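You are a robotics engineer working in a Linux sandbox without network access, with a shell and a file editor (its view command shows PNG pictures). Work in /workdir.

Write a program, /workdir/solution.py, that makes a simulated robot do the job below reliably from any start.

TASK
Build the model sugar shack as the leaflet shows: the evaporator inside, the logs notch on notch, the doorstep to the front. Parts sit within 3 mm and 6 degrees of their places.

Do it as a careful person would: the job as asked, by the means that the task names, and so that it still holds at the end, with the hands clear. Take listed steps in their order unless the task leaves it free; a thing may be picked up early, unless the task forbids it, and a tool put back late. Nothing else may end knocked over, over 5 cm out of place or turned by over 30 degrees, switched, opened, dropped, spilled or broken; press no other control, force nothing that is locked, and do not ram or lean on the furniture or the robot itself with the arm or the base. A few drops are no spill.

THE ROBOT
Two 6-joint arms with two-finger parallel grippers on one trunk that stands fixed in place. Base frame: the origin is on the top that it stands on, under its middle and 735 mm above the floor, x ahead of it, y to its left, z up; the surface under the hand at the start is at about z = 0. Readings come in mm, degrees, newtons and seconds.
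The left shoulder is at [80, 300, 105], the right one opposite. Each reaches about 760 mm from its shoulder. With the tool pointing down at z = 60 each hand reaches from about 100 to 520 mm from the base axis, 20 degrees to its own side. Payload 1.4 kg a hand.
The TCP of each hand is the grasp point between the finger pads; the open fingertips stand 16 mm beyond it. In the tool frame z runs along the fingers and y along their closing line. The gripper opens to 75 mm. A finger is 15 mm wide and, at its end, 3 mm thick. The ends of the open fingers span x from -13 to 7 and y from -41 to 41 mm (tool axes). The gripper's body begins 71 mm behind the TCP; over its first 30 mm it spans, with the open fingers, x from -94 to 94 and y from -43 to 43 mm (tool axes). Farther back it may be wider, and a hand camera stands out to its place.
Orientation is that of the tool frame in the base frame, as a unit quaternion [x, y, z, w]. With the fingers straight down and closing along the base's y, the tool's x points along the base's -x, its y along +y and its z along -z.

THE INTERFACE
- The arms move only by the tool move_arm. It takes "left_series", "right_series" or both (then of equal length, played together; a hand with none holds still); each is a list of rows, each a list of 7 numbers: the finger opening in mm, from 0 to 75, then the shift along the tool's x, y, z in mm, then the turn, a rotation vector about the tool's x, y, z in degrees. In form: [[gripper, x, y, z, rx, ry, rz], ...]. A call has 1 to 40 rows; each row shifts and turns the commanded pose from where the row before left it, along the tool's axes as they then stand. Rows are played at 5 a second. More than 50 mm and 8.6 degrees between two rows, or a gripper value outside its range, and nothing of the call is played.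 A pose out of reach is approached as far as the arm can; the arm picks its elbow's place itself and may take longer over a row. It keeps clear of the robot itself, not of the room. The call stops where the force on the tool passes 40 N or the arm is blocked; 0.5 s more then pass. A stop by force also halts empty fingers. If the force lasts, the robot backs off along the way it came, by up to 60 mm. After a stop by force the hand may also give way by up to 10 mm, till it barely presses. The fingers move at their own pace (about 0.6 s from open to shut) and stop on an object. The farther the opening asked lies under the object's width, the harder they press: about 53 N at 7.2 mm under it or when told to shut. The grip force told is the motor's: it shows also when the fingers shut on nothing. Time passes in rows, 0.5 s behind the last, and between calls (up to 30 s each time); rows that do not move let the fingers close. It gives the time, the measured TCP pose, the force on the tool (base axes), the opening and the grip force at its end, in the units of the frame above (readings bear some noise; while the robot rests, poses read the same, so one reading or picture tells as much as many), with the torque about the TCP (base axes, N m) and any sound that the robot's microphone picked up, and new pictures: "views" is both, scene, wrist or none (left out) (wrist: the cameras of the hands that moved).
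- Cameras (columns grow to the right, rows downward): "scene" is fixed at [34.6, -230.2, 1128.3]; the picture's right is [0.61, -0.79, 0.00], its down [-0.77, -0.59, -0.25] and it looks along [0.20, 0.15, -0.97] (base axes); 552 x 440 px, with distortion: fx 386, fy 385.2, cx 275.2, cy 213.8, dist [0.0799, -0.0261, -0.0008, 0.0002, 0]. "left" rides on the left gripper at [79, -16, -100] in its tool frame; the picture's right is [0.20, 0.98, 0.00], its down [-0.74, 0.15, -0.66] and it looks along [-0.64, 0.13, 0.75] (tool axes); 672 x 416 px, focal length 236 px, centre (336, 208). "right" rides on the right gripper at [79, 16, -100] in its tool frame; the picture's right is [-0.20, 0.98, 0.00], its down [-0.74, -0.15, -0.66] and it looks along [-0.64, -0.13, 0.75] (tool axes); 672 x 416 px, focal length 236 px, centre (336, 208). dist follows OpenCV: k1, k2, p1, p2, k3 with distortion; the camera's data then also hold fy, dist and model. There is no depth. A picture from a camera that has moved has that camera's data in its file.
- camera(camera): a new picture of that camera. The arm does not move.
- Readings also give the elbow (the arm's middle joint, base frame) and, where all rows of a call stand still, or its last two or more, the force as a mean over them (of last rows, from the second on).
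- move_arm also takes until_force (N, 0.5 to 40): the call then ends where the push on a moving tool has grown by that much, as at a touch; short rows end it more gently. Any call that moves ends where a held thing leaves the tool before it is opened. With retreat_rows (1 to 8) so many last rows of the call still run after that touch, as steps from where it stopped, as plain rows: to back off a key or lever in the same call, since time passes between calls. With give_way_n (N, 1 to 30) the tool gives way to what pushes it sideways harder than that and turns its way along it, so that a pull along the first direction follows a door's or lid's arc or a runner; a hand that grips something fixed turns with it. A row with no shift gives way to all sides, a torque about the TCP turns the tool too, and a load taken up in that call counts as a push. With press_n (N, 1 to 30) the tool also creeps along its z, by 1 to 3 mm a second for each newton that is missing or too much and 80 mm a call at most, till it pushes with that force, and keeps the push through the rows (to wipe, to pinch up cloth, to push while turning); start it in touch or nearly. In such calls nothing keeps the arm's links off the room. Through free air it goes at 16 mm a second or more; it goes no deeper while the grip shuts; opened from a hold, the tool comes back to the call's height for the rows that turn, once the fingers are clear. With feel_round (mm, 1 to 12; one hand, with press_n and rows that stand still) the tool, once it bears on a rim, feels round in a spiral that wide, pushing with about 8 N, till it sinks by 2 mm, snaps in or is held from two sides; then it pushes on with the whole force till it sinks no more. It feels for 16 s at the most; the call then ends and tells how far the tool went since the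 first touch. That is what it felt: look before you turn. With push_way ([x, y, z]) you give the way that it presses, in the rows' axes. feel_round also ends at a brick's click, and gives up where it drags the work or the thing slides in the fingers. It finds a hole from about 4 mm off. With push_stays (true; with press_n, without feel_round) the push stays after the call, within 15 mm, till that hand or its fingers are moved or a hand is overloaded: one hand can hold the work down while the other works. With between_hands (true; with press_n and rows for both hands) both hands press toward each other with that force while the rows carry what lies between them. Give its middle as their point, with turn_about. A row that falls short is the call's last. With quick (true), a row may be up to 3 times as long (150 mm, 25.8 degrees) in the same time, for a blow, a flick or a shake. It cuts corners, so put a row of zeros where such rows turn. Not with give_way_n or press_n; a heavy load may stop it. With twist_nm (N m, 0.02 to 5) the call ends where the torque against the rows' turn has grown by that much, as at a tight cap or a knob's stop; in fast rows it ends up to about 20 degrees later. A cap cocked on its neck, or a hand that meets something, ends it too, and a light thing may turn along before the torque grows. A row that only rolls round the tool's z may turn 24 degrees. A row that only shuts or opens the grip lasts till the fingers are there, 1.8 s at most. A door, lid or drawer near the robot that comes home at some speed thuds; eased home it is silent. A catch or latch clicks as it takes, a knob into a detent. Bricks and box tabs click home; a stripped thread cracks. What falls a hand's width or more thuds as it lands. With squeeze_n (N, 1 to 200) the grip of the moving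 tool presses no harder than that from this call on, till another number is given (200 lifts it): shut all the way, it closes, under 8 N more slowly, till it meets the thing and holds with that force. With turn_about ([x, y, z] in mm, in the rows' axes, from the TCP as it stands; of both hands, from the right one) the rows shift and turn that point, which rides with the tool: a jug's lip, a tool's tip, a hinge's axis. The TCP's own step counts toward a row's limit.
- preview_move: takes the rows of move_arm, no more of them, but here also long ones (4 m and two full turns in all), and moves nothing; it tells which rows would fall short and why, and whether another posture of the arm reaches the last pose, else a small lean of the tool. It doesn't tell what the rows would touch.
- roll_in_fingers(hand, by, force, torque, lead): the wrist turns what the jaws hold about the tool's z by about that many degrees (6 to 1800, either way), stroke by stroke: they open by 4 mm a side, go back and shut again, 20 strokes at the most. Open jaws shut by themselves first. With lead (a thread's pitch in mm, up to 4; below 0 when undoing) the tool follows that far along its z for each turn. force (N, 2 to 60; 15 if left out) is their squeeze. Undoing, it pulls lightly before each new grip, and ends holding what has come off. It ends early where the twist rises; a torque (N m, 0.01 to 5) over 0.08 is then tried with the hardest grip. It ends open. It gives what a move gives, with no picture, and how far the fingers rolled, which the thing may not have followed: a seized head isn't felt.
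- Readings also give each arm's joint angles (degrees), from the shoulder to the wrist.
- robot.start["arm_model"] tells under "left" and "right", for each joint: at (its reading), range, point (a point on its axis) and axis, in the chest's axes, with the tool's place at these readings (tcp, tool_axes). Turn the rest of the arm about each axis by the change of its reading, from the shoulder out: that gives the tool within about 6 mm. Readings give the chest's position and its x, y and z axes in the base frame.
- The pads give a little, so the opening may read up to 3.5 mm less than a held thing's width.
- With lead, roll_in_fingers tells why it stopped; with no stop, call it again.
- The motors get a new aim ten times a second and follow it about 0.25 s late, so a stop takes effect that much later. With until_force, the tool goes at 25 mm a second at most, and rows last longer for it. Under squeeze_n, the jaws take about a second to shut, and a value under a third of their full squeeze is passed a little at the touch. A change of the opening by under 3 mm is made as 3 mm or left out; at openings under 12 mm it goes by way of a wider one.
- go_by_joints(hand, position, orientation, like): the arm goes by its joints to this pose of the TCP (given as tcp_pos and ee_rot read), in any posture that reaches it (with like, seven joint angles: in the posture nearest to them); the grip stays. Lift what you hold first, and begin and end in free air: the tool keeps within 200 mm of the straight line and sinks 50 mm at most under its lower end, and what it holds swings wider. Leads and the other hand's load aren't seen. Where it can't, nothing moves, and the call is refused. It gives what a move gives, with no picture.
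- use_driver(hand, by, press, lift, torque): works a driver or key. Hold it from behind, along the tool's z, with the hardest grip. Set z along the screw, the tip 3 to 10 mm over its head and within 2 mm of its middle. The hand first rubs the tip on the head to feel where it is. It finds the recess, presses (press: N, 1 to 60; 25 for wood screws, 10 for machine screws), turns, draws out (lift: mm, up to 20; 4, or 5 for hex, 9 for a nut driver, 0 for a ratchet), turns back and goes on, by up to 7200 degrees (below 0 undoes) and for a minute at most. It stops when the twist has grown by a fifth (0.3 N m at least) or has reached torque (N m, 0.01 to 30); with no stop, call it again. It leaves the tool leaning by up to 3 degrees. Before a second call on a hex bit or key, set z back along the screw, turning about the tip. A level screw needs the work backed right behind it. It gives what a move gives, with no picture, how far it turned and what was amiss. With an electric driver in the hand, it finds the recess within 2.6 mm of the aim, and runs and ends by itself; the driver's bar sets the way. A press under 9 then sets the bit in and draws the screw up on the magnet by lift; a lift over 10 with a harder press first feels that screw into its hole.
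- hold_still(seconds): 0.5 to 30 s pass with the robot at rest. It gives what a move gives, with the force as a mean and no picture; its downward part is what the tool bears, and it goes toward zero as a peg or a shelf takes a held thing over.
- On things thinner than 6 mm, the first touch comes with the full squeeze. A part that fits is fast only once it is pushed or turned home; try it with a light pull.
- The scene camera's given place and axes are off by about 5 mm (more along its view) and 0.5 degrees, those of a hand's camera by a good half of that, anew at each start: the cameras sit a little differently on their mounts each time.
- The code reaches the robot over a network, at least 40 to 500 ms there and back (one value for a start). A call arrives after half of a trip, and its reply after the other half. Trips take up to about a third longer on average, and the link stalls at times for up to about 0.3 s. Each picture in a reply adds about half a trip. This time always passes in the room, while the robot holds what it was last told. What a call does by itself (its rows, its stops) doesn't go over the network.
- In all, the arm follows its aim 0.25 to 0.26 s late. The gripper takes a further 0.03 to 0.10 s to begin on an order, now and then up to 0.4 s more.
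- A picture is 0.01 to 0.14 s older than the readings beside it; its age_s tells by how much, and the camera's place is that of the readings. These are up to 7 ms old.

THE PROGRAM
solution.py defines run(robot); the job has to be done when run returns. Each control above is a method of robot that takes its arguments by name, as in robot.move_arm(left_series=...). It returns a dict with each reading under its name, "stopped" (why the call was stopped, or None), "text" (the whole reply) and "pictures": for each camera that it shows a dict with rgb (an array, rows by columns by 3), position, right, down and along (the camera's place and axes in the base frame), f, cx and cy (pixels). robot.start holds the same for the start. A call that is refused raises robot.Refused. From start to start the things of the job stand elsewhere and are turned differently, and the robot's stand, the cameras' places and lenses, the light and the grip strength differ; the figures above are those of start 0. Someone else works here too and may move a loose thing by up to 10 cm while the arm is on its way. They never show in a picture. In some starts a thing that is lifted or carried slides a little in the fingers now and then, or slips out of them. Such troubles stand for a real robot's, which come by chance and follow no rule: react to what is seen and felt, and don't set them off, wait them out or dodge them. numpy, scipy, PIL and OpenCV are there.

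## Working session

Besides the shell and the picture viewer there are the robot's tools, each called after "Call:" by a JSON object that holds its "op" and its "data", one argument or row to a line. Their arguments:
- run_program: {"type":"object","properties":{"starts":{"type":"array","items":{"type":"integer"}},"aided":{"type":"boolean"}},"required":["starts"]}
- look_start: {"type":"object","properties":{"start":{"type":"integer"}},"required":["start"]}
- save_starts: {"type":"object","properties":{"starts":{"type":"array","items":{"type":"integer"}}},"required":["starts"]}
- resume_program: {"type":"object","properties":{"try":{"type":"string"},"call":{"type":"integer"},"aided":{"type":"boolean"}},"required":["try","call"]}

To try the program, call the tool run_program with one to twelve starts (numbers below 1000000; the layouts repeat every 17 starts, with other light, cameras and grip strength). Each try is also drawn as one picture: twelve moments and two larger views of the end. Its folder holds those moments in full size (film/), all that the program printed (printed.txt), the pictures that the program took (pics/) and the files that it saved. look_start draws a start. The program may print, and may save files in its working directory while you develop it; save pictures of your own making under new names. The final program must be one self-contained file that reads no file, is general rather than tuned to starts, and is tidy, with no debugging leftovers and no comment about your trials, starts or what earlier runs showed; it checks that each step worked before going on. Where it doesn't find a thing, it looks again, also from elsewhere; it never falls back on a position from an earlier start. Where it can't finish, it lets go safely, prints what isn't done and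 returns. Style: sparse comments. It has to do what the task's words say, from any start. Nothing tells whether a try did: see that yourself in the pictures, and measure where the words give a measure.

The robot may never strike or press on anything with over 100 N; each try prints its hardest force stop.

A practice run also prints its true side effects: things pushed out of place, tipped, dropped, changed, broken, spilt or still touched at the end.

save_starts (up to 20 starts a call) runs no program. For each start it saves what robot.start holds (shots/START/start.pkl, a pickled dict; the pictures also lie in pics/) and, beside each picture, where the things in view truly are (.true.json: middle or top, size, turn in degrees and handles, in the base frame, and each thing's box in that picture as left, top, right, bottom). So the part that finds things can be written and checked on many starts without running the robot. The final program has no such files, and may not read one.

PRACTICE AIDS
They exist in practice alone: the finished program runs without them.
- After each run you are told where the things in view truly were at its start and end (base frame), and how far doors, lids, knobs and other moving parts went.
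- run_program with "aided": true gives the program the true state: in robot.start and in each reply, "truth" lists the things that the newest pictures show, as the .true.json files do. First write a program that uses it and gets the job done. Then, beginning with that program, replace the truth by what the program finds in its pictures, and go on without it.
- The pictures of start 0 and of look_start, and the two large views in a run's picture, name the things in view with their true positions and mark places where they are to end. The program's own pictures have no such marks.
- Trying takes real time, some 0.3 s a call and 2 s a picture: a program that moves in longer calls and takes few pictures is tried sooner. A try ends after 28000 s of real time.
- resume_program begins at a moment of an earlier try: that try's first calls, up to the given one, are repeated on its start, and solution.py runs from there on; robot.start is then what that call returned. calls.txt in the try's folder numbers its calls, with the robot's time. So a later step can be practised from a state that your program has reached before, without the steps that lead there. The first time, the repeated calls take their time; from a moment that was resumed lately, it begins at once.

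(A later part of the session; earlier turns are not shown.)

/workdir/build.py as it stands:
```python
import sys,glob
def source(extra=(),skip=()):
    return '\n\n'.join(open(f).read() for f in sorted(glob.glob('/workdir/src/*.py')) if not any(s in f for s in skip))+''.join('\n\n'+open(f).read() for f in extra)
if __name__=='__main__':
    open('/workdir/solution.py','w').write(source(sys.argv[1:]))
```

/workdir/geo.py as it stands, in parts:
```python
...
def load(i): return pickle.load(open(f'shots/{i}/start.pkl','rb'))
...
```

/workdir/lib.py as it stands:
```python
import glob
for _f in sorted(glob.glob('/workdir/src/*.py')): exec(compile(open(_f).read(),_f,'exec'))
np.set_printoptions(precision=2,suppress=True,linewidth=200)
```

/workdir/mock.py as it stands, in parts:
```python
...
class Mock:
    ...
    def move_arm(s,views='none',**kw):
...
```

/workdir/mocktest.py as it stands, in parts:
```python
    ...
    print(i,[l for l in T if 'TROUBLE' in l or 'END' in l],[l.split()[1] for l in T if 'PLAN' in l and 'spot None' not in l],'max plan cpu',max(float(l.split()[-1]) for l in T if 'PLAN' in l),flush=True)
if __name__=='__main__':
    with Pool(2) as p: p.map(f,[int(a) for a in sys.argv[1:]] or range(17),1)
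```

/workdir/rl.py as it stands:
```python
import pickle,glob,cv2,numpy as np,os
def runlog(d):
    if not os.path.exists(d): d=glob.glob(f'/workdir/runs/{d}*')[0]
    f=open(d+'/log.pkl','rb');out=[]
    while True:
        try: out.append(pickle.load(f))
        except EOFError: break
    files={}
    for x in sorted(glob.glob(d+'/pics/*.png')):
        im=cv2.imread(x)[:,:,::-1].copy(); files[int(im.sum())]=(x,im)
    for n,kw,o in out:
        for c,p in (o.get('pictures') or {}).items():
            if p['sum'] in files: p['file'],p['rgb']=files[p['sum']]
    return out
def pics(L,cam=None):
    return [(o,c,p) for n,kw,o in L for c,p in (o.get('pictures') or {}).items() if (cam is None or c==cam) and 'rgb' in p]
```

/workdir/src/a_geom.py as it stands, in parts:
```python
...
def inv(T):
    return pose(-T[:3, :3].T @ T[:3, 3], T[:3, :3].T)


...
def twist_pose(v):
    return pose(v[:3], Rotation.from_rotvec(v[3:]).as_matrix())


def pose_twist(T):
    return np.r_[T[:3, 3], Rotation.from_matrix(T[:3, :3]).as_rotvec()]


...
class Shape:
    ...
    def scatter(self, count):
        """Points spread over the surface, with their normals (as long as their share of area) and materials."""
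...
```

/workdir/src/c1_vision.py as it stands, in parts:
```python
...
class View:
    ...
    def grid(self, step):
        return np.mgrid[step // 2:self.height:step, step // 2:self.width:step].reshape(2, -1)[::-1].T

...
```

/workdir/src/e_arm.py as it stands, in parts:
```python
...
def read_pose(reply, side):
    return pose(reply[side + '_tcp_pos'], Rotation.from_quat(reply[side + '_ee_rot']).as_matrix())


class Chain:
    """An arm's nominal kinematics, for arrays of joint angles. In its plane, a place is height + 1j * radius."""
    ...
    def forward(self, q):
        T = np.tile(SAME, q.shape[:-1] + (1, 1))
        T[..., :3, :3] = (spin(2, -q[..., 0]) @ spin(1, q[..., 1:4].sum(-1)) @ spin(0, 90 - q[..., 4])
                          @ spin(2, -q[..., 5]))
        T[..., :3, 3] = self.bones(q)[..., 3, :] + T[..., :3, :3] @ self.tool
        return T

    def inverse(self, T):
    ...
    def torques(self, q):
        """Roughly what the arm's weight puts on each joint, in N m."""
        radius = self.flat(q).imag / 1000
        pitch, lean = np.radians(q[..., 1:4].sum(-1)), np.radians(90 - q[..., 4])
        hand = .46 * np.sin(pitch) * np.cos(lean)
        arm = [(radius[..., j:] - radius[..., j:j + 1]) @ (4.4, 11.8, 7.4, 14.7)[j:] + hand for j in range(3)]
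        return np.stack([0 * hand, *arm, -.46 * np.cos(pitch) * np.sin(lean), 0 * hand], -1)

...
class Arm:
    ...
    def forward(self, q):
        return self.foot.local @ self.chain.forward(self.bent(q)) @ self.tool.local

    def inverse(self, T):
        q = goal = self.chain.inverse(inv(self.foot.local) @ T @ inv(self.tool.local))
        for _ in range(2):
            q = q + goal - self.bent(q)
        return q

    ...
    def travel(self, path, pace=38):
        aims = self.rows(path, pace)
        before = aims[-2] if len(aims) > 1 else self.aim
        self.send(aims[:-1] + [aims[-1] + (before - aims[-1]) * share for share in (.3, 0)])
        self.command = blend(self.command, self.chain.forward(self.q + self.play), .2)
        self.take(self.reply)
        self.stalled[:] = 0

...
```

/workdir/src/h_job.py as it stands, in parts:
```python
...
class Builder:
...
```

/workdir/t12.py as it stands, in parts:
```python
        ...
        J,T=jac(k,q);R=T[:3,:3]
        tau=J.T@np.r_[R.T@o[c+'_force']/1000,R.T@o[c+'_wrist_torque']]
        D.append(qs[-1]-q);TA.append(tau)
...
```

```bash
cd /workdir && cat > an2.py <<'E'
import pickle,numpy as np,sys
np.set_printoptions(precision=2,suppress=True,linewidth=200)
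o=pickle.load(open(sys.argv[1]+'/out.pkl','rb'))
keys=[]
for x in o:
    k=(tuple(x[0]),x[1])
    if k not in keys: keys.append(k)
for k in keys:
    g=[x for x in o if (tuple(x[0]),x[1])==k];l1,l2,e=(np.array([x[i] for x in g]) for i in (2,3,4))
    print(k[0][1],'%-10s'%k[1],'mean',l2.mean(0),'sd',l2.std(0),'after',np.abs(l2-l1).mean(0),'xyz',e.mean(0),e.std(0))
E
python3 an2.py runs/012_start0
```

```text
-15.0 ramp4      mean [-0.08 -0.2   0.03 -0.04 -0.07 -0.01] sd [0.16 0.22 0.31 0.4  0.09 0.17] after [0.03 0.02 0.03 0.02 0.04 0.03] xyz [ 0.37  0.1  -0.82] [1.11 1.36 2.22]
-15.0 a3_9       mean [-0.32  0.18 -0.29  0.21 -0.29 -0.16] sd [0.07 0.15 0.27 0.23 0.08 0.09] after [0.02 0.01 0.   0.   0.01 0.01] xyz [ 0.49 -0.8  -0.52] [0.29 0.37 0.64]
-15.0 a2_9       mean [-0.4   0.05 -0.25  0.2  -0.31 -0.31] sd [0.11 0.13 0.11 0.13 0.1  0.13] after [0.01 0.01 0.02 0.02 0.01 0.  ] xyz [ 1.   -0.85 -0.88] [0.55 0.54 0.54]
-15.0 a3_17      mean [-0.39  0.18 -0.29  0.16 -0.22 -0.29] sd [0.12 0.12 0.19 0.21 0.11 0.06] after [0.02 0.04 0.04 0.05 0.03 0.03] xyz [ 0.81 -1.38 -0.6 ] [0.55 0.42 0.39]
-15.0 b2_9       mean [-0.54  0.02 -0.22  0.1  -0.51 -0.43] sd [0.05 0.07 0.11 0.12 0.07 0.1 ] after [0.   0.   0.01 0.01 0.   0.  ] xyz [ 1.01 -1.17 -1.  ] [0.27 0.36 0.44]
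-15.0 a2.4-.8_9  mean [-0.5   0.2  -0.33  0.21 -0.44 -0.35] sd [0.06 0.14 0.24 0.15 0.04 0.1 ] after [0.   0.01 0.01 0.01 0.   0.  ] xyz [ 0.83 -1.3  -0.68] [0.6  0.3  0.66]
18.0 ramp4      mean [-0.27  0.52 -0.43  0.29 -0.16 -0.14] sd [0.16 0.25 0.3  0.19 0.17 0.17] after [0.01 0.03 0.05 0.04 0.03 0.01] xyz [ 0.61 -1.67  1.63] [1.33 0.67 2.16]
18.0 a3_9       mean [-0.21  0.1  -0.41  0.2  -0.11 -0.15] sd [0.05 0.18 0.36 0.34 0.08 0.11] after [0.02 0.06 0.1  0.09 0.03 0.04] xyz [ 0.8  -1.09 -1.27] [0.73 0.47 0.97]
18.0 a2_9       mean [-0.19  0.17 -0.48  0.17 -0.1  -0.15] sd [0.08 0.15 0.25 0.12 0.07 0.08] after [0.01 0.01 0.03 0.02 0.01 0.03] xyz [ 0.42 -1.28 -1.17] [0.69 0.56 0.96]
18.0 a3_17      mean [-0.17  0.25 -0.33  0.12 -0.14 -0.17] sd [0.07 0.07 0.29 0.13 0.09 0.06] after [0.01 0.01 0.03 0.02 0.02 0.  ] xyz [ 0.22 -1.13  0.12] [0.39 0.48 1.68]
18.0 b2_9       mean [-0.14  0.11 -0.39  0.16 -0.08 -0.17] sd [0.08 0.13 0.25 0.25 0.18 0.09] after [0. 0. 0. 0. 0. 0.] xyz [ 0.44 -0.91 -1.18] [0.43 0.97 0.65]
18.0 a2.4-.8_9  mean [-0.13 -0.13 -0.17  0.15 -0.06 -0.09] sd [0.07 0.15 0.16 0.13 0.07 0.06] after [0.02 0.03 0.02 0.03 0.03 0.01] xyz [ 0.98 -0.14 -1.59] [0.29 0.73 1.43]
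35.0 ramp4      mean [-0.09  0.2   0.01  0.08 -0.13 -0.39] sd [0.16 0.14 0.53 0.35 0.23 0.18] after [0.02 0.08 0.09 0.08 0.03 0.01] xyz [ 0.09 -0.63  1.64] [0.91 1.06 1.99]
35.0 a3_9       mean [-0.11  0.08 -0.52  0.31  0.04 -0.1 ] sd [0.08 0.33 0.47 0.24 0.12 0.04] after [0.01 0.03 0.04 0.03 0.   0.01] xyz [ 0.55 -0.92 -1.67] [0.75 0.35 2.54]
35.0 a2_9       mean [-0.09  0.17 -0.34  0.26 -0.02 -0.13] sd [0.06 0.24 0.62 0.24 0.07 0.1 ] after [0.01 0.03 0.06 0.03 0.01 0.01] xyz [ 0.41 -0.64 -0.11] [0.66 0.5  2.97]
35.0 a3_17      mean [-0.06 -0.   -0.1   0.08  0.04  0.06] sd [0.06 0.32 0.61 0.27 0.05 0.07] after [0.01 0.02 0.04 0.03 0.02 0.03] xyz [ 0.47 -0.45 -0.42] [0.59 0.43 3.04]
35.0 b2_9       mean [-0.04  0.24 -0.62  0.35  0.11 -0.03] sd [0.04 0.27 0.66 0.36 0.06 0.12] after [0.   0.03 0.07 0.05 0.01 0.  ] xyz [ 0.11 -0.71 -0.95] [0.25 0.6  1.64]
35.0 a2.4-.8_9  mean [-0.09  0.13 -0.47  0.45  0.05 -0.04] sd [0.08 0.19 0.55 0.28 0.09 0.15] after [0.01 0.03 0.2  0.08 0.02 0.01] xyz [ 1.01 -0.46 -0.82] [0.33 0.66 2.19]
```

```bash
cd /workdir && python3 - <<'E'
import pickle,numpy as np
np.set_printoptions(precision=2,suppress=True,linewidth=200)
o=pickle.load(open('runs/012_start0/out.pkl','rb'));rng=np.random.default_rng(0)
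for i,x in enumerate(o):
    d=rng.uniform(-.5,.5,6)
    if i>=60: print('%-10s'%x[1],'goal',d,'q',d-x[3],'lag',x[3],x[4])
E
```

```text
b2_9       goal [ 0.32  0.08 -0.02 -0.24 -0.43 -0.48] q [ 0.4  -0.1   0.44 -0.65 -0.35 -0.37] lag [-0.08  0.19 -0.46  0.4  -0.08 -0.12] [ 0.45 -0.08 -0.65]
b2_9       goal [ 0.08 -0.31  0.48 -0.39 -0.05 -0.11] q [ 0.38 -0.63  1.31 -0.56  0.18  0.17] lag [-0.3   0.32 -0.84  0.17 -0.23 -0.28] [ 0.09 -2.43 -2.15]
b2_9       goal [-0.27  0.25  0.14  0.23 -0.42 -0.15] q [-0.06  0.15  0.47  0.33 -0.11  0.1 ] lag [-0.21  0.1  -0.33 -0.1  -0.31 -0.25] [-0.24 -1.45 -1.29]
b2_9       goal [ 0.02 -0.07 -0.46 -0.31  0.45 -0.34] q [ 0.13  0.01 -0.45 -0.22  0.43 -0.18] lag [-0.11 -0.09 -0.01 -0.09  0.01 -0.15] [ 0.64 -0.7  -0.74]
b2_9       goal [ 0.35  0.32 -0.11 -0.03  0.32  0.18] q [ 0.47  0.32  0.38 -0.59  0.44  0.2 ] lag [-0.12  0.   -0.49  0.56 -0.12 -0.02] [ 1.13  0.54 -1.87]
b2_9       goal [ 0.34  0.26  0.19  0.41  0.32 -0.32] q [ 0.4   0.13  0.44  0.38  0.06 -0.15] lag [-0.06  0.13 -0.25  0.03  0.26 -0.18] [ 0.58 -1.36 -0.37]
a2.4-.8_9  goal [ 0.25 -0.41 -0.07 -0.1  -0.3   0.44] q [ 0.35 -0.13  0.07 -0.07 -0.26  0.49] lag [-0.1  -0.29 -0.14 -0.03 -0.04 -0.06] [ 0.63 -0.28 -2.8 ]
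a2.4-.8_9  goal [-0.41 -0.5  -0.18  0.49 -0.24  0.33] q [-0.21 -0.46  0.01  0.37 -0.3   0.36] lag [-0.19 -0.03 -0.18  0.12  0.06 -0.03] [ 1.29 -0.94 -1.02]
a2.4-.8_9  goal [-0.33  0.09  0.46  0.22  0.48  0.07] q [-0.22  0.14  0.93 -0.08  0.57  0.12] lag [-0.11 -0.05 -0.47  0.3  -0.09 -0.04] [ 0.55 -0.17 -2.51]
a2.4-.8_9  goal [ 0.48  0.34  0.28  0.39  0.13 -0.14] q [ 0.52  0.54  0.35  0.06  0.23 -0.06] lag [-0.04 -0.2  -0.07  0.32 -0.1  -0.08] [ 1.1   1.18 -1.34]
a2.4-.8_9  goal [ 0.03 -0.27  0.28 -0.33  0.08  0.04] q [ 0.11  0.03  0.5  -0.51  0.1   0.17] lag [-0.08 -0.3  -0.22  0.18 -0.02 -0.14] [ 1.07  0.28 -3.01]
a2.4-.8_9  goal [ 0.17  0.26 -0.39  0.12 -0.09  0.11] q [ 0.44  0.15 -0.45  0.09  0.08  0.32] lag [-0.26  0.11  0.06  0.03 -0.17 -0.21] [ 1.25 -0.93  1.14]
ramp4      goal [ 0.19  0.09  0.23  0.02 -0.04 -0.21] q [ 0.16 -0.28 -0.11 -0.1   0.4   0.42] lag [ 0.04  0.37  0.34  0.12 -0.43 -0.63] [-0.48  1.12  4.79]
ramp4      goal [-0.27  0.2   0.2  -0.3   0.47  0.17] q [-0.09  0.27 -0.82  0.27  0.46  0.38] lag [-0.18 -0.07  1.02 -0.57  0.01 -0.21] [ 0.57 -1.61  3.96]
ramp4      goal [ 0.03  0.34 -0.01 -0.02 -0.24 -0.34] q [ 0.09  0.02  0.46 -0.16 -0.01  0.03] lag [-0.06  0.32 -0.48  0.13 -0.23 -0.38] [-1.   -0.58  0.13]
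ramp4      goal [ 0.21  0.34  0.18 -0.13  0.08  0.06] q [ 0.15  0.1   0.33 -0.13  0.04  0.2 ] lag [ 0.06  0.24 -0.15 -0.01  0.03 -0.14] [-0.88 -0.13  1.07]
ramp4      goal [ 0.44 -0.11 -0.34  0.38  0.39 -0.45] q [ 0.43 -0.32  0.18 -0.24  0.19  0.13] lag [ 0.    0.21 -0.51  0.61  0.2  -0.58] [ 1.15 -0.37 -0.29]
ramp4      goal [-0.3   0.14  0.29  0.11 -0.31 -0.38] q [ 0.1   0.02  0.47 -0.06  0.06  0.02] lag [-0.4   0.12 -0.18  0.17 -0.37 -0.4 ] [ 1.16 -2.17  0.17]
a3_9       goal [ 0.01  0.32 -0.28 -0.42  0.05 -0.31] q [ 0.04  0.01  0.01 -0.59 -0.02 -0.19] lag [-0.03  0.3  -0.3   0.17  0.07 -0.12] [-0.17 -0.73  1.05]
a3_9       goal [-0.43  0.27  0.32 -0.1  -0.21 -0.22] q [-0.25  0.59  0.17 -0.07 -0.19 -0.17] lag [-0.19 -0.32  0.16 -0.03 -0.01 -0.05] [ 1.39 -0.97 -1.74]
a3_9       goal [-0.14  0.08  0.03 -0.14  0.14  0.18] q [ 0.04  0.46  0.68 -0.51 -0.    0.32] lag [-0.18 -0.39 -0.66  0.36  0.14 -0.15] [ 1.69 -1.35 -6.03]
a3_9       goal [ 0.06 -0.11  0.12  0.09 -0.16 -0.2 ] q [ 0.05 -0.27  1.23 -0.56 -0.32 -0.17] lag [ 0.    0.16 -1.1   0.66  0.16 -0.03] [ 0.39 -0.31 -3.65]
a3_9       goal [ 0.05  0.11  0.11 -0.12  0.07  0.49] q [ 0.14 -0.1   0.26 -0.26  0.01  0.57] lag [-0.09  0.21 -0.15  0.14  0.06 -0.09] [ 0.34 -0.91  1.06]
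a3_9       goal [-0.07  0.34 -0.42  0.38  0.44 -0.24] q [ 0.1  -0.2   0.67 -0.18  0.64 -0.1 ] lag [-0.18  0.54 -1.09  0.55 -0.2  -0.14] [-0.34 -1.27 -0.71]
a2_9       goal [-0.49 -0.02 -0.32  0.47  0.4   0.46] q [-0.4   0.05  0.68 -0.06  0.36  0.51] lag [-0.09 -0.06 -1.    0.53  0.04 -0.05] [ 0.69 -0.57 -4.99]
a2_9       goal [ 0.1   0.02  0.33  0.15 -0.25  0.43] q [ 0.11 -0.48  1.23 -0.23 -0.24  0.68] lag [-0.01  0.5  -0.89  0.38 -0.01 -0.25] [-0.99 -0.77 -0.29]
a2_9       goal [-0.06  0.27  0.   -0.32 -0.2   0.07] q [ 0.09 -0.2   0.23 -0.62 -0.14  0.36] lag [-0.15  0.47 -0.23  0.31 -0.07 -0.28] [ 0.39 -1.14  2.92]
a2_9       goal [-0.36 -0.49 -0.07  0.26  0.11 -0.18] q [-0.23 -0.66  0.69 -0.22  0.04 -0.14] lag [-0.13  0.17 -0.76  0.48  0.07 -0.03] [ 0.79 -1.03 -1.95]
a2_9       goal [ 0.22 -0.02  0.5   0.28  0.33 -0.24] q [ 0.25 -0.03 -0.24  0.33  0.37 -0.12] lag [-0.03  0.02  0.74 -0.05 -0.04 -0.12] [1.08 0.39 3.93]
a2_9       goal [-0.35 -0.3  -0.07  0.01 -0.31  0.28] q [-0.19 -0.2  -0.18  0.09 -0.17  0.31] lag [-0.16 -0.1   0.11 -0.08 -0.14 -0.03] [ 0.52 -0.75 -0.29]
a3_17      goal [ 0.37 -0.18  0.01  0.09  0.22 -0.35] q [ 0.47 -0.84  0.49 -0.22  0.19 -0.41] lag [-0.1   0.66 -0.49  0.31  0.03  0.06] [-0.31 -1.22  3.06]
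a3_17      goal [-0.22  0.23  0.07  0.4  -0.05 -0.09] q [-0.06  0.21  0.22  0.18 -0.04 -0.13] lag [-0.16  0.02 -0.15  0.22 -0.01  0.04] [ 1.14 -0.83 -0.3 ]
a3_17      goal [-0.19 -0.27  0.15 -0.24  0.36 -0.23] q [-0.1   0.08  0.03 -0.25  0.38 -0.22] lag [-0.09 -0.35  0.12  0.01 -0.02 -0.01] [ 1.14 -0.15 -2.1 ]
a3_17      goal [ 0.17  0.07  0.13  0.4  -0.33 -0.35] q [ 0.21  0.13 -0.7   0.69 -0.37 -0.34] lag [-0.03 -0.07  0.83 -0.3   0.04 -0.01] [ 0.63 -0.11  3.39]
a3_17      goal [-0.38 -0.42  0.03 -0.33  0.31 -0.48] q [-0.34 -0.15 -0.21 -0.15  0.21 -0.63] lag [-0.04 -0.27  0.24 -0.19  0.1   0.16] [ 0.52 -0.28 -1.12]
a3_17      goal [-0.13 -0.03 -0.28 -0.14 -0.28 -0.22] q [-0.17 -0.01  0.85 -0.59 -0.4  -0.37] lag [ 0.04 -0.02 -1.13  0.45  0.13  0.15] [-0.27 -0.08 -5.46]
b2_9       goal [ 0.43 -0.08 -0.11  0.11  0.16  0.16] q [ 0.41 -0.25  0.31 -0.01  0.02  0.01] lag [ 0.02  0.17 -0.42  0.13  0.15  0.15] [-0.37 -0.45 -0.69]
b2_9       goal [-0.42  0.08  0.24  0.3   0.09 -0.37] q [-0.36  0.07  1.01 -0.06 -0.07 -0.45] lag [-0.06  0.01 -0.77  0.35  0.16  0.08] [ 0.37 -0.8  -3.47]
b2_9       goal [-0.42 -0.18  0.43 -0.03  0.4  -0.04] q [-0.34 -0.81  1.82 -0.92  0.29  0.14] lag [-0.07  0.64 -1.39  0.89  0.1  -0.18] [ 0.18 -1.07 -1.1 ]
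b2_9       goal [ 0.26 -0.01  0.21 -0.18  0.39 -0.23] q [ 0.24  0.14 -0.25  0.02  0.37 -0.23] lag [ 0.01 -0.16  0.46 -0.2   0.02 -0.01] [0.3  0.21 0.88]
b2_9       goal [-0.49  0.22  0.18  0.16  0.19  0.09] q [-0.46 -0.02  0.39 -0.06  0.14  0.16] lag [-0.04  0.25 -0.22  0.21  0.04 -0.07] [ 0.21 -0.44  1.09]
b2_9       goal [-0.38  0.17 -0.49 -0.32 -0.08 -0.12] q [-0.28 -0.34  0.92 -1.01 -0.24  0.01] lag [-0.11  0.51 -1.41  0.7   0.16 -0.13] [-0.05 -1.71 -2.44]
a2.4-.8_9  goal [-0.38 -0.07  0.12 -0.12  0.21 -0.27] q [-0.35 -0.13 -0.04 -0.18  0.26 -0.31] lag [-0.03  0.06  0.17  0.06 -0.05  0.04] [0.42 0.19 1.46]
a2.4-.8_9  goal [-0.36  0.25  0.17 -0.07 -0.36  0.16] q [-0.14  0.23  1.29 -0.68 -0.34  0.32] lag [-0.21  0.02 -1.12  0.6  -0.02 -0.15] [ 0.98 -1.5  -4.94]
a2.4-.8_9  goal [ 0.25 -0.34  0.19 -0.14  0.42  0.25] q [ 0.37 -0.37  0.53 -0.61  0.38  0.52] lag [-0.12  0.03 -0.34  0.47  0.04 -0.26] [ 1.55 -0.58 -0.93]
a2.4-.8_9  goal [-0.23  0.44 -0.47 -0.32 -0.26  0.23] q [-0.07 -0.08  0.83 -1.27 -0.27  0.35] lag [-0.16  0.52 -1.31  0.95  0.02 -0.12] [ 0.97 -1.09 -1.46]
a2.4-.8_9  goal [ 0.03 -0.04 -0.28  0.26 -0.38 -0.25] q [ 0.07 -0.   -0.11 -0.02 -0.45 -0.32] lag [-0.05 -0.03 -0.17  0.28  0.07  0.07] [ 1.07 -0.03 -0.73]
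a2.4-.8_9  goal [ 0.31 -0.05  0.38  0.1   0.29 -0.31] q [ 0.27 -0.24  0.44 -0.25  0.05 -0.49] lag [ 0.03  0.19 -0.07  0.36  0.24  0.18] [1.07 0.24 1.68]
```

```bash
cd /workdir && cat > an3.py <<'E'
from lib import *
import rl,sys
L=rl.runlog(sys.argv[1]);side=sys.argv[2]
st=L[0][2];ch=Chain(st['arm_model'][side],np.array(st['chest position']));cmd=read_pose(st,side)
print(st['arm_model'][side]['at'],st[side+'_joint angles'],ch.inverse(cmd))
for i,(n,kw,o) in enumerate(L[1:],1):
    rows=kw.get(side+'_series')
    if not rows: continue
    for r in rows: cmd=cmd@twist_pose(np.r_[r[1:4],np.radians(r[4:])])
    a=ch.inverse(cmd);q=ch.inverse(read_pose(o,side));j=np.array(o[side+'_joint angles'])[[0,1,3,4,5,6]]
    if side=='right': j=j*(-1,1,1,1,-1,-1)+(0,0,0,0,180,0)
    if int(sys.argv[3])<=i<=int(sys.argv[4]): print(i,len(rows),'j',j,'q-j',q-j,'a-j',a-j,o[side+'_ee_rot'], o[side+'_tcp_pos'])
E
python3 an3.py 010_start0 right 38 84 | cut -c1-230
```

```text
[0.47, 25.2, 0.0, 73.69, 81.7, 89.57, 0.58] [0.5, 25.2, 0.0, 73.7, 81.7, 89.6, 0.6] [-0.52 25.16 73.77 81.64 90.35 -0.63]
38 25 j [-47.8   0.  112.5  56.1  88.2  -9.2] q-j [-0.01 -0.02  0.08 -0.1   0.01 -0.07] a-j [ 0.31  0.47  0.77 -0.67 -0.32  0.03] [-0.327, 0.94, 0.034, 0.095] [242.8, -95.5, 86.3]
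39 1 j [-47.8   0.  112.5  56.1  88.2  -9.2] q-j [-0.01 -0.02  0.08 -0.1   0.01 -0.07] a-j [ 0.31  0.47  0.77 -0.67 -0.32  0.03] [-0.327, 0.94, 0.034, 0.095] [242.8, -95.5, 86.3]
40 1 j [-47.3   0.5 113.3  55.4  88.2  -9.4] q-j [ 0.03 -0.    0.13 -0.11  0.03  0.04] a-j [ 0.42  0.54  0.58 -0.63 -0.32 -0.16] [-0.322, 0.942, 0.031, 0.09] [243.7, -98.2, 80.3]
41 1 j [-47.6   1.1 115.1  53.2  88.1  -9.8] q-j [-0.01  0.05 -0.02 -0.05  0.02  0.11] a-j [-0.13  0.46  0.5  -0.8  -0.22 -0.14] [-0.322, 0.942, 0.03, 0.089] [242.8, -96.9, 70.3]
42 1 j [-47.9   1.6 116.5  51.   88.1  -9.9] q-j [-0.05 -0.01 -0.   -0.    0.04 -0.13] a-j [-0.1   0.25  0.64 -0.75 -0.21 -0.03] [-0.322, 0.942, 0.032, 0.091] [242.3, -94.5, 62.3]
43 1 j [-47.9   1.6 117.9  49.3  87.9  -9.9] q-j [-0.05  0.08 -0.01 -0.04 -0.02 -0.06] a-j [ 0.44  0.48  0.47 -0.53 -0.01  0.79] [-0.322, 0.941, 0.031, 0.094] [242.8, -95.2, 56.0]
44 1 j [-47.5   1.9 118.7  48.3  88.5  -9.3] q-j [ 0.05  0.04 -0.05  0.07 -0.04 -0.01] a-j [ 0.44  0.65  0.36 -0.45  0.37  0.55] [-0.324, 0.941, 0.034, 0.091] [243.2, -96.5, 51.7]
45 1 j [-47.6   2.3 119.5  47.3  88.4  -9.3] q-j [-0.02 -0.03  0.06 -0.12 -0.07 -0.16] a-j [-0.21  0.75  0.15 -0.41 -0.28 -0.39] [-0.324, 0.941, 0.033, 0.091] [242.6, -96.4, 46.4]
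46 1 j [-47.8   2.8 119.5  47.3  88.2  -9.4] q-j [-0.06  0.17 -0.18  0.05 -0.07 -0.07] a-j [-0.44  0.58  0.16 -0.64 -0.43 -0.66] [-0.326, 0.941, 0.029, 0.087] [242.1, -96.1, 44.3]
47 1 j [-48.1   2.7 119.5  46.9  88.2 -10.1] q-j [-0.09  0.06 -0.07  0.01 -0.1  -0.17] a-j [-0.31 -0.45  0.4  -0.73 -0.42 -0.43] [-0.322, 0.942, 0.032, 0.091] [241.6, -93.5, 44.8]
48 1 j [-47.8   2.7 119.5  46.9  88.2 -10.1] q-j [-0.04  0.04 -0.02 -0.03 -0.04  0.07] a-j [ 0.06 -0.7   0.53 -0.73 -0.42  0.54] [-0.321, 0.942, 0.032, 0.091] [242.8, -94.7, 44.7]
49 2 j [-47.9   2.6 119.7  46.7  88.   -9.8] q-j [ 0.04  0.01 -0.07 -0.01 -0.05 -0.12] a-j [ 0.16 -0.6   0.33 -0.53 -0.22  0.24] [-0.322, 0.942, 0.031, 0.093] [243.2, -95.1, 44.6]
50 1 j [-47.8   2.1 119.5  47.3  88.   -9.8] q-j [ 0.01  0.08 -0.15  0.11 -0.03 -0.05] a-j [ 0.06 -0.43 -0.78  0.36 -0.22  0.24] [-0.322, 0.942, 0.031, 0.093] [242.8, -96.1, 47.7]
51 1 j [-48.1   1.9 118.5  48.2  88.   -9.8] q-j [-0.03 -0.06  0.08 -0.1  -0.03  0.02] a-j [-0.19 -0.36 -0.89  0.7  -0.22  0.23] [-0.325, 0.94, 0.033, 0.096] [242.7, -93.8, 52.4]
52 1 j [-47.7   1.5 117.2  50.3  88.   -9.6] q-j [-0.1  -0.09  0.12 -0.1  -0.01 -0.01] a-j [ 0.08 -0.13 -0.97  0.58 -0.23  0.03] [-0.324, 0.941, 0.031, 0.093] [242.8, -96.2, 59.6]
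53 1 j [-47.7   1.5 115.6  52.1  88.  -10. ] q-j [-0.02 -0.02 -0.02  0.03 -0.03 -0.04] a-j [ 0.08 -0.28 -0.88  0.48 -0.23 -0.4 ] [-0.32, 0.943, 0.03, 0.091] [243.6, -95.5, 66.7]
54 1 j [-47.5   1.5 115.6  52.1  88.  -10. ] q-j [-0.04 -0.02  0.03 -0.02 -0.01  0.03] a-j [-0.12 -0.28 -0.88  0.48 -0.23 -0.4 ] [-0.319, 0.943, 0.03, 0.091] [244.2, -96.1, 66.5]
55 9 j [-51.1  34.2  67.   68.7  95.9  38.3] q-j [ 0.01 -0.02  0.01 -0.04  0.02 -0.  ] a-j [-0.15  1.26 -1.62  0.68  0.26  0.46] [-0.703, 0.704, 0.061, 0.082] [337.2, 27.5, 90.3]
56 1 j [-51.1  34.2  67.   68.7  96.   38.3] q-j [-0.   -0.04  0.09 -0.09 -0.08 -0.01] a-j [-0.15  1.26 -1.62  0.68  0.16  0.46] [-0.703, 0.704, 0.061, 0.082] [337.1, 27.5, 90.1]
57 1 j [-51.6  35.3  65.7  69.1  96.   38.9] q-j [-0.    0.08 -0.06  0.09 -0.03  0.04] a-j [-0.22  1.17 -1.55  0.84  0.42  0.47] [0.71, -0.697, -0.061, -0.079] [336.5, 32.4, 87.9]
58 1 j [-51.8  35.3  66.4  68.1  96.2  39. ] q-j [-0.02 -0.01 -0.05 -0.04  0.06  0.08] a-j [-0.11  0.19  0.52 -0.62  0.55  0.37] [0.712, -0.694, -0.064, -0.083] [335.9, 35.5, 85.4]
59 1 j [-51.5  35.2  70.   65.5  96.5  38.9] q-j [-0.   -0.03  0.05  0.   -0.   -0.04] a-j [ 0.2  -0.03 -0.3  -0.16  0.25 -0.3 ] [0.709, -0.698, -0.065, -0.074] [334.1, 30.7, 69.8]
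60 1 j [-51.5  35.2  70.   65.6  96.5  38.9] q-j [ 0.01  0.08 -0.1   0.06  0.01 -0.02] a-j [ 0.2  -0.03 -0.3  -0.26  0.25 -0.3 ] [0.709, -0.698, -0.065, -0.073] [334.1, 30.6, 69.7]
61 1 j [-51.4  35.2  69.8  65.4  96.2  38.9] q-j [-0.   -0.08  0.15 -0.17  0.02 -0.1 ] a-j [ 0.19 -0.2  -1.34 -0.06 -0.35 -0.3 ] [0.708, -0.699, -0.063, -0.078] [336.3, 31.0, 70.7]
62 1 j [-51.3  35.2  68.9  65.9  96.2  38.9] q-j [ 0.05  0.08 -0.12  0.11  0.01 -0.12] a-j [ 0.09 -0.2  -1.1   0.53 -0.53 -0.3 ] [0.707, -0.7, -0.063, -0.08] [338.2, 31.5, 74.7]
63 1 j [-51.6  35.2  69.1  65.3  95.7  38.8] q-j [ 0.    0.02  0.09 -0.06 -0.03 -0.01] a-j [-0.26 -0.39  0.34 -0.17 -0.32 -0.2 ] [0.709, -0.698, -0.059, -0.084] [338.4, 33.4, 73.5]
64 1 j [-51.7  35.2  69.4  65.6  96.2  38.7] q-j [-0.03 -0.07  0.13 -0.1  -0.04 -0.07] a-j [-0.16 -0.52  0.58  0.28  0.21 -0.1 ] [0.709, -0.698, -0.063, -0.079] [334.8, 33.0, 72.5]
65 1 j [-51.4  35.2  69.8  65.4  96.3  38.7] q-j [ 0.01  0.01  0.05 -0.06  0.05  0.11] a-j [ 0.22 -0.52  0.37 -0.3   0.11 -0.1 ] [0.708, -0.699, -0.064, -0.077] [336.0, 31.1, 70.5]
66 1 j [-51.2  35.2  69.8  65.3  96.1  38.7] q-j [-0.01  0.04 -0.09  0.06  0.01 -0.02] a-j [ 0.02 -0.64 -0.47 -0.21 -0.49 -0.1 ] [0.706, -0.701, -0.062, -0.078] [337.8, 30.2, 70.9]
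67 1 j [-51.6  35.1  69.7  65.3  96.1  38.7] q-j [-0.05  0.13 -0.11  0.17 -0.02  0.03] a-j [-0.28 -0.78 -0.37 -0.21 -0.49 -0.1 ] [0.709, -0.698, -0.062, -0.078] [335.4, 32.3, 71.5]
68 1 j [-51.4  35.1  69.8  65.3  96.1  38.6] q-j [ 0.01  0.05 -0.08  0.    0.1   0.05] a-j [ 0.09 -1.03  0.38 -0.34 -0.49  0.  ] [0.707, -0.7, -0.063, -0.079] [336.7, 31.4, 71.5]
69 1 j [-51.4  35.1  69.7  65.3  95.7  38.5] q-j [-0.02  0.05  0.04  0.03  0.02  0.  ] a-j [ 0.09 -1.11  0.91 -0.76 -0.38  0.1 ] [0.706, -0.701, -0.059, -0.079] [337.4, 30.5, 71.5]
70 1 j [-51.4  35.   70.3  64.5  96.   39.2] q-j [-0.06  0.06  0.04 -0.02 -0.04 -0.13] a-j [ 0.09 -1.14  1.22 -0.91  0.26  0.23] [0.71, -0.697, -0.061, -0.082] [337.7, 32.0, 69.5]
71 1 j [-51.4  34.9  71.1  64.   96.4  38.9] q-j [ 0.02  0.07 -0.04  0.04 -0.07  0.07] a-j [ 0.09 -1.04  1.09 -0.89  0.21 -0.25] [0.709, -0.698, -0.064, -0.08] [336.5, 31.3, 66.9]
72 1 j [-51.6  35.   71.7  63.4  96.4  38.8] q-j [-0.03  0.    0.01 -0.09  0.01 -0.01] a-j [-0.24 -0.24  0.84 -0.78  0.21 -0.46] [0.709, -0.697, -0.065, -0.08] [334.8, 32.8, 63.8]
73 1 j [-51.6  35.   72.1  62.8  95.9  38.5] q-j [ 0.04 -0.06  0.09 -0.1   0.11 -0.02] a-j [ 0.29  0.17  0.52 -0.36 -0.11 -0.16] [0.707, -0.7, -0.062, -0.082] [336.2, 32.1, 62.2]
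74 1 j [-51.4  35.   72.2  62.8  96.   38.7] q-j [0.08 0.07 0.   0.01 0.08 0.02] a-j [ 0.41  0.61  0.42 -0.36 -0.21  0.44] [0.707, -0.7, -0.062, -0.08] [337.2, 30.6, 61.2]
75 1 j [-51.3  35.2  72.2  62.6  96.   38.7] q-j [0.01 0.01 0.05 0.02 0.09 0.05] a-j [ 0.31  0.7   0.53 -0.41 -0.21  0.44] [0.707, -0.7, -0.062, -0.08] [337.7, 30.8, 60.0]
76 1 j [-51.3  35.2  72.2  62.7  96.1  38.6] q-j [-0.02  0.02 -0.05  0.01 -0.03 -0.04] a-j [ 0.1   0.14 -0.23  0.   -0.08  0.27] [0.706, -0.701, -0.062, -0.08] [337.5, 31.0, 60.4]
77 2 j [-51.3  35.2  72.2  62.7  96.1  38.6] q-j [-0.01  0.03 -0.08  0.02 -0.03 -0.03] a-j [ 0.1   0.14 -0.23  0.   -0.08  0.27] [0.706, -0.701, -0.062, -0.08] [337.6, 31.0, 60.4]
78 1 j [-51.3  35.2  71.4  63.5  96.   38.6] q-j [-0.06 -0.07  0.11 -0.07  0.07  0.08] a-j [ 0.09 -0.27 -0.38  0.32  0.02  0.27] [0.707, -0.7, -0.062, -0.08] [337.2, 31.1, 63.8]
79 1 j [-51.2  35.2  70.2  64.7  96.1  38.7] q-j [-0.06 -0.02  0.03 -0.03 -0.02 -0.08] a-j [ 0.23 -0.33 -0.38  0.36 -0.08  0.16] [0.706, -0.701, -0.062, -0.08] [338.0, 30.9, 69.1]
80 1 j [-51.2  35.2  68.8  66.2  96.1  38.7] q-j [-0.07  0.01 -0.05  0.05 -0.12 -0.07] a-j [ 0.23 -0.57 -0.32  0.34 -0.08  0.16] [0.706, -0.701, -0.061, -0.079] [338.0, 30.5, 75.4]
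81 1 j [-51.2  35.1  67.2  68.2  96.2  38.7] q-j [ 0.04  0.06 -0.09  0.07  0.06  0.03] a-j [ 0.29 -0.77 -0.56  0.24  0.41  0.16] [0.706, -0.701, -0.063, -0.076] [337.0, 29.2, 82.9]
82 2 j [-51.1  35.   64.3  70.6  96.4  38.7] q-j [-0.04  0.13 -0.23  0.14  0.04  0.08] a-j [ 0.19 -0.75 -0.7   0.44  0.21  0.16] [0.706, -0.7, -0.065, -0.081] [337.8, 30.8, 96.5]
83 1 j [-51.1  35.   64.3  70.6  96.5  38.7] q-j [-0.01  0.   -0.05 -0.04  0.04  0.09] a-j [ 0.19 -0.75 -0.7   0.44  0.11  0.16] [0.706, -0.7, -0.066, -0.082] [337.8, 30.9, 96.6]
84 14 j [-10.1  11.2 105.9  54.  107.6  69.2] q-j [-0.07 -0.05  0.02 -0.04 -0.09 -0.05] a-j [ 0.37  0.43  0.8  -0.65  0.38  0.28] [-0.638, 0.751, 0.094, 0.142] [392.0, -229.5, 61.7]
```

```bash
cd /workdir && cat > x_id.py <<'E'
def run(robot):
    import sys,pickle;sys.path.insert(0,'/workdir')
    from dev import Log
    robot=Log(robot)
    B=Builder(robot);rng=np.random.default_rng(int(robot.start['left_force'][0]*10)%100)
    for a in B.arms: a.travel([a.q-(0,20,0,0,0,0)])
    def both(aims):
        kw={}
        for arm in B.arms:
            rows=[]
            for aim in aims:
                aim=aim*(-arm.sign,1,1,1,-arm.sign,-arm.sign)+(0,0,0,0,180*(arm.sign>0),0)
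                T=arm.chain.forward(aim);step=pose_twist(inv(arm.command)@T);arm.command=T
                rows.append([float(v) for v in (75,*step[:3],*np.degrees(step[3:]))])
            kw[arm.side+'_series']=rows
        robot.move_arm(views='none',**kw)
    for a in B.arms: a.travel([np.array([-20.*a.sign,-10,90,62,90,0])])
    aim=np.array([20.,-10,90,62,90,0])
    for q0 in ([20,-15,105,62,90,0],[30,5,85,62,70,20],[40,18,62,72,110,38],[55,35,40,78,80,-40]):
        q0=np.array(q0,float);both(list(np.linspace(aim,q0,13)[1:]));aim=q0
        for k in range(8):
            s=np.array([.6,1,-1.2,1,1,1])*(-1)**k;n=[8,8,4,4,2,2,1,1][k]
            for d,m in ((3,n),(.3,n//2 or 1),(.3,1),(.6,n)):
                both(list(np.linspace(aim,aim+s*d,m+1)[1:]));aim=aim+s*d
        for k in range(2):
            s=np.array([.4,1,-1.2,1,1,1])*(-1)**k
            for _ in range(10): both([aim+s*.15,aim+s*.3]);aim=aim+s*.3
E
python3 build.py x_id.py
```

```text
(no output)
```

Call:
{"op": "run_program", "data": {
  "starts": [0,3]
}}

```text
start 0: the program ran to its end; ended at 253 s after 216 calls; force stops 0; side effects: none; picture: runs/013_start0/film.png
truly, at the start (base frame, mm): model base middle [340.0, 75.0, 15.0], turned -1.0 degrees; short log middle [295.0, 372.0, 9.0], turned -8.0 degrees; short log middle [504.0, 378.0, 9.0], turned 0.0 degrees; long log middle [177.0, 240.0, 9.0], turned -96.0 degrees; long log middle [304.0, 263.0, 9.0], turned 99.0 degrees; short log middle [327.0, 424.0, 9.0], turned 5.0 degrees; short log middle [468.0, 413.0, 9.0], turned 1.0 degrees; long log middle [353.0, 251.0, 9.0], turned -91.0 degrees; long log middle [419.0, 262.0, 9.0], turned -85.0 degrees; short log middle [268.0, 489.0, 9.0], turned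 1.0 degrees; short log middle [511.0, 493.0, 9.0], turned 8.0 degrees; long log middle [461.0, 248.0, 9.0], turned -90.0 degrees; long log middle [503.0, 225.0, 9.0], turned -90.0 degrees; gable middle [489.0, -298.0, 24.0], turned -165.0 degrees; gable middle [484.0, -405.0, 24.0], turned 77.0 degrees; red roof middle [410.0, -110.0, 33.0], turned -5.0 degrees
truly, at the end (base frame, mm): model base middle [340.0, 75.0, 15.0], turned -1.0 degrees; short log middle [295.0, 372.0, 9.0], turned -8.0 degrees; short log middle [504.0, 378.0, 9.0], turned 0.0 degrees; long log middle [177.0, 240.0, 9.0], turned -96.0 degrees; long log middle [304.0, 263.0, 9.0], turned 99.0 degrees; short log middle [327.0, 424.0, 9.0], turned 5.0 degrees; short log middle [468.0, 413.0, 9.0], turned 1.0 degrees; long log middle [353.0, 251.0, 9.0], turned -91.0 degrees; long log middle [419.0, 262.0, 9.0], turned -85.0 degrees; short log middle [268.0, 489.0, 9.0], turned 1.0 degrees; short log middle [511.0, 493.0, 9.0], turned 8.0 degrees; long log middle [461.0, 248.0, 9.0], turned -90.0 degrees; long log middle [503.0, 225.0, 9.0], turned -90.0 degrees; gable middle [489.0, -298.0, 24.0], turned -165.0 degrees; gable middle [484.0, -405.0, 24.0], turned 77.0 degrees; red roof middle [410.0, -110.0, 33.0], turned -5.0 degrees

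start 3: the program ran to its end; ended at 284 s after 216 calls; force stops 0; side effects: none; picture: runs/013_start3/film.png
truly, at the start (base frame, mm): model base middle [363.0, 77.0, 15.0], turned -7.0 degrees; short log middle [183.0, 370.0, 9.0], turned 14.0 degrees; short log middle [398.0, 404.0, 9.0], turned 1.0 degrees; long log middle [176.0, 252.0, 9.0], turned -100.0 degrees; long log middle [266.0, 309.0, 9.0], turned -88.0 degrees; short log middle [258.0, 454.0, 9.0], turned -14.0 degrees; short log middle [448.0, 469.0, 9.0], turned -8.0 degrees; long log middle [310.0, 299.0, 9.0], turned -93.0 degrees; long log middle [375.0, 291.0, 9.0], turned -89.0 degrees; short log middle [202.0, 527.0, 9.0], turned 15.0 degrees; short log middle [483.0, 536.0, 9.0], turned 23.0 degrees; long log middle [424.0, 301.0, 9.0], turned -92.0 degrees; long log middle [469.0, 295.0, 9.0], turned -91.0 degrees; gable middle [249.0, -335.0, 24.0], turned -37.0 degrees; gable middle [27.0, -157.0, 24.0], turned 129.0 degrees; red roof middle [367.0, -120.0, 33.0], turned -90.0 degrees
truly, at the end (base frame, mm): model base middle [363.0, 77.0, 15.0], turned -7.0 degrees; short log middle [183.0, 370.0, 9.0], turned 14.0 degrees; short log middle [398.0, 404.0, 9.0], turned 1.0 degrees; long log middle [176.0, 252.0, 9.0], turned -100.0 degrees; long log middle [266.0, 309.0, 9.0], turned -88.0 degrees; short log middle [258.0, 454.0, 9.0], turned -14.0 degrees; short log middle [448.0, 469.0, 9.0], turned -8.0 degrees; long log middle [310.0, 299.0, 9.0], turned -93.0 degrees; long log middle [375.0, 291.0, 9.0], turned -89.0 degrees; short log middle [202.0, 527.0, 9.0], turned 15.0 degrees; short log middle [483.0, 536.0, 9.0], turned 23.0 degrees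; long log middle [424.0, 301.0, 9.0], turned -92.0 degrees; long log middle [469.0, 295.0, 9.0], turned -91.0 degrees; gable middle [249.0, -335.0, 24.0], turned -37.0 degrees; gable middle [27.0, -157.0, 24.0], turned 129.0 degrees; red roof middle [367.0, -120.0, 33.0], turned -90.0 degrees
```

```bash
cd /workdir && cat > an4.py <<'E'
from lib import *
import rl,sys
import matplotlib;matplotlib.use('Agg');import matplotlib.pyplot as plt
def series(run,side):
    L=rl.runlog(run);st=L[0][2];ch=Chain(st['arm_model'][side],np.array(st['chest position']));cmd=read_pose(st,side);out=[]
    for i,(n,kw,o) in enumerate(L[1:],1):
        rows=kw.get(side+'_series')
        if not rows: continue
        for r in rows: cmd=cmd@twist_pose(np.r_[r[1:4],np.radians(r[4:])])
        j=np.array(o[side+'_joint angles'])[[0,1,3,4,5,6]]
        if side=='right': j=j*(-1,1,1,1,-1,-1)+(0,0,0,0,180,0)
        out.append(np.r_[len(rows),ch.inverse(cmd),j,ch.torques(j),o[side+'_force'],o[side+'_wrist_torque']])
    return np.array(out)
if __name__=='__main__':
    fig,ax=plt.subplots(6,2,figsize=(20,13))
    for c,(run,side) in enumerate([('013_start0','right'),('013_start3','left')]):
        S=series(run,side)[2:]
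        for j in range(6):
            lag=S[:,1+j]-S[:,7+j];ax[j,c].plot(lag,'k-',lw=.4);ax[j,c].scatter(range(len(S)),lag,c=np.log2(S[:,0]),cmap='jet',s=14);ax[j,c].grid()
    plt.tight_layout();plt.savefig('/tmp/a.png',dpi=80)
E
python3 an4.py
```

```text
Traceback (most recent call last):
  File "/workdir/an4.py", line 3, in <module>
    import matplotlib;matplotlib.use('Agg');import matplotlib.pyplot as plt
    ^^^^^^^^^^^^^^^^^
ModuleNotFoundError: No module named 'matplotlib'
```

```bash
cd /workdir && cat > plot.py <<'E'
import cv2,numpy as np
COL=[(0,0,0),(255,0,0),(0,160,0),(0,0,255),(200,0,200),(0,160,200),(160,160,0)]
def panel(curves,w=900,h=170,lim=None,grid=.5,xlim=None,title='',line=True):
    im=np.full((h,w,3),255,np.uint8)
    xs=np.concatenate([np.asarray(c[0],float) for c in curves]);ys=np.concatenate([np.asarray(c[1],float) for c in curves])
    x0,x1=xlim or (xs.min(),xs.max());y0,y1=lim or (ys.min(),ys.max())
    P=lambda x,y:(int(25+(x-x0)/(x1-x0+1e-9)*(w-30)),int(h-4-(y-y0)/(y1-y0+1e-9)*(h-8)))
    for g in np.arange(np.ceil(y0/grid),y1/grid+1e-9)*grid:
        cv2.line(im,P(x0,g),P(x1,g),(120,120,120) if abs(g)<1e-6 else (220,220,220));cv2.putText(im,'%g'%round(g,3),(0,P(x0,g)[1]+3),0,.3,(0,0,0))
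    for k,c in enumerate(curves):
        cols=c[2] if len(c)>2 else [k]*len(c[0]);pts=[P(x,y) for x,y in zip(c[0],c[1])]
        if line: cv2.polylines(im,[np.int32(pts)],False,(170,170,170),1,cv2.LINE_AA)
        for p,i in zip(pts,cols): cv2.circle(im,p,2,COL[int(i)%7],-1,cv2.LINE_AA)
    cv2.putText(im,title+'  x %.3g..%.3g'%(x0,x1),(30,12),0,.4,(0,0,0));return im
def save(rows,f='/tmp/a.png'): cv2.imwrite(f,np.vstack([np.hstack(r) for r in rows]))
E
sed -i '/matplotlib/d;/^if __name__/,$d' an4.py && cat >> an4.py <<'E'
if __name__=='__main__':
    import plot
    SS=[series(run,side)[2:] for run,side in [('013_start0','right'),('013_start3','left')]]
    plot.save([[plot.panel([(range(len(S)),S[:,1+j]-S[:,7+j],np.log2(S[:,0]))],title='j%d'%(j+1)) for S in SS] for j in range(6)])
E
python3 an4.py
```

```text
(no output)
```

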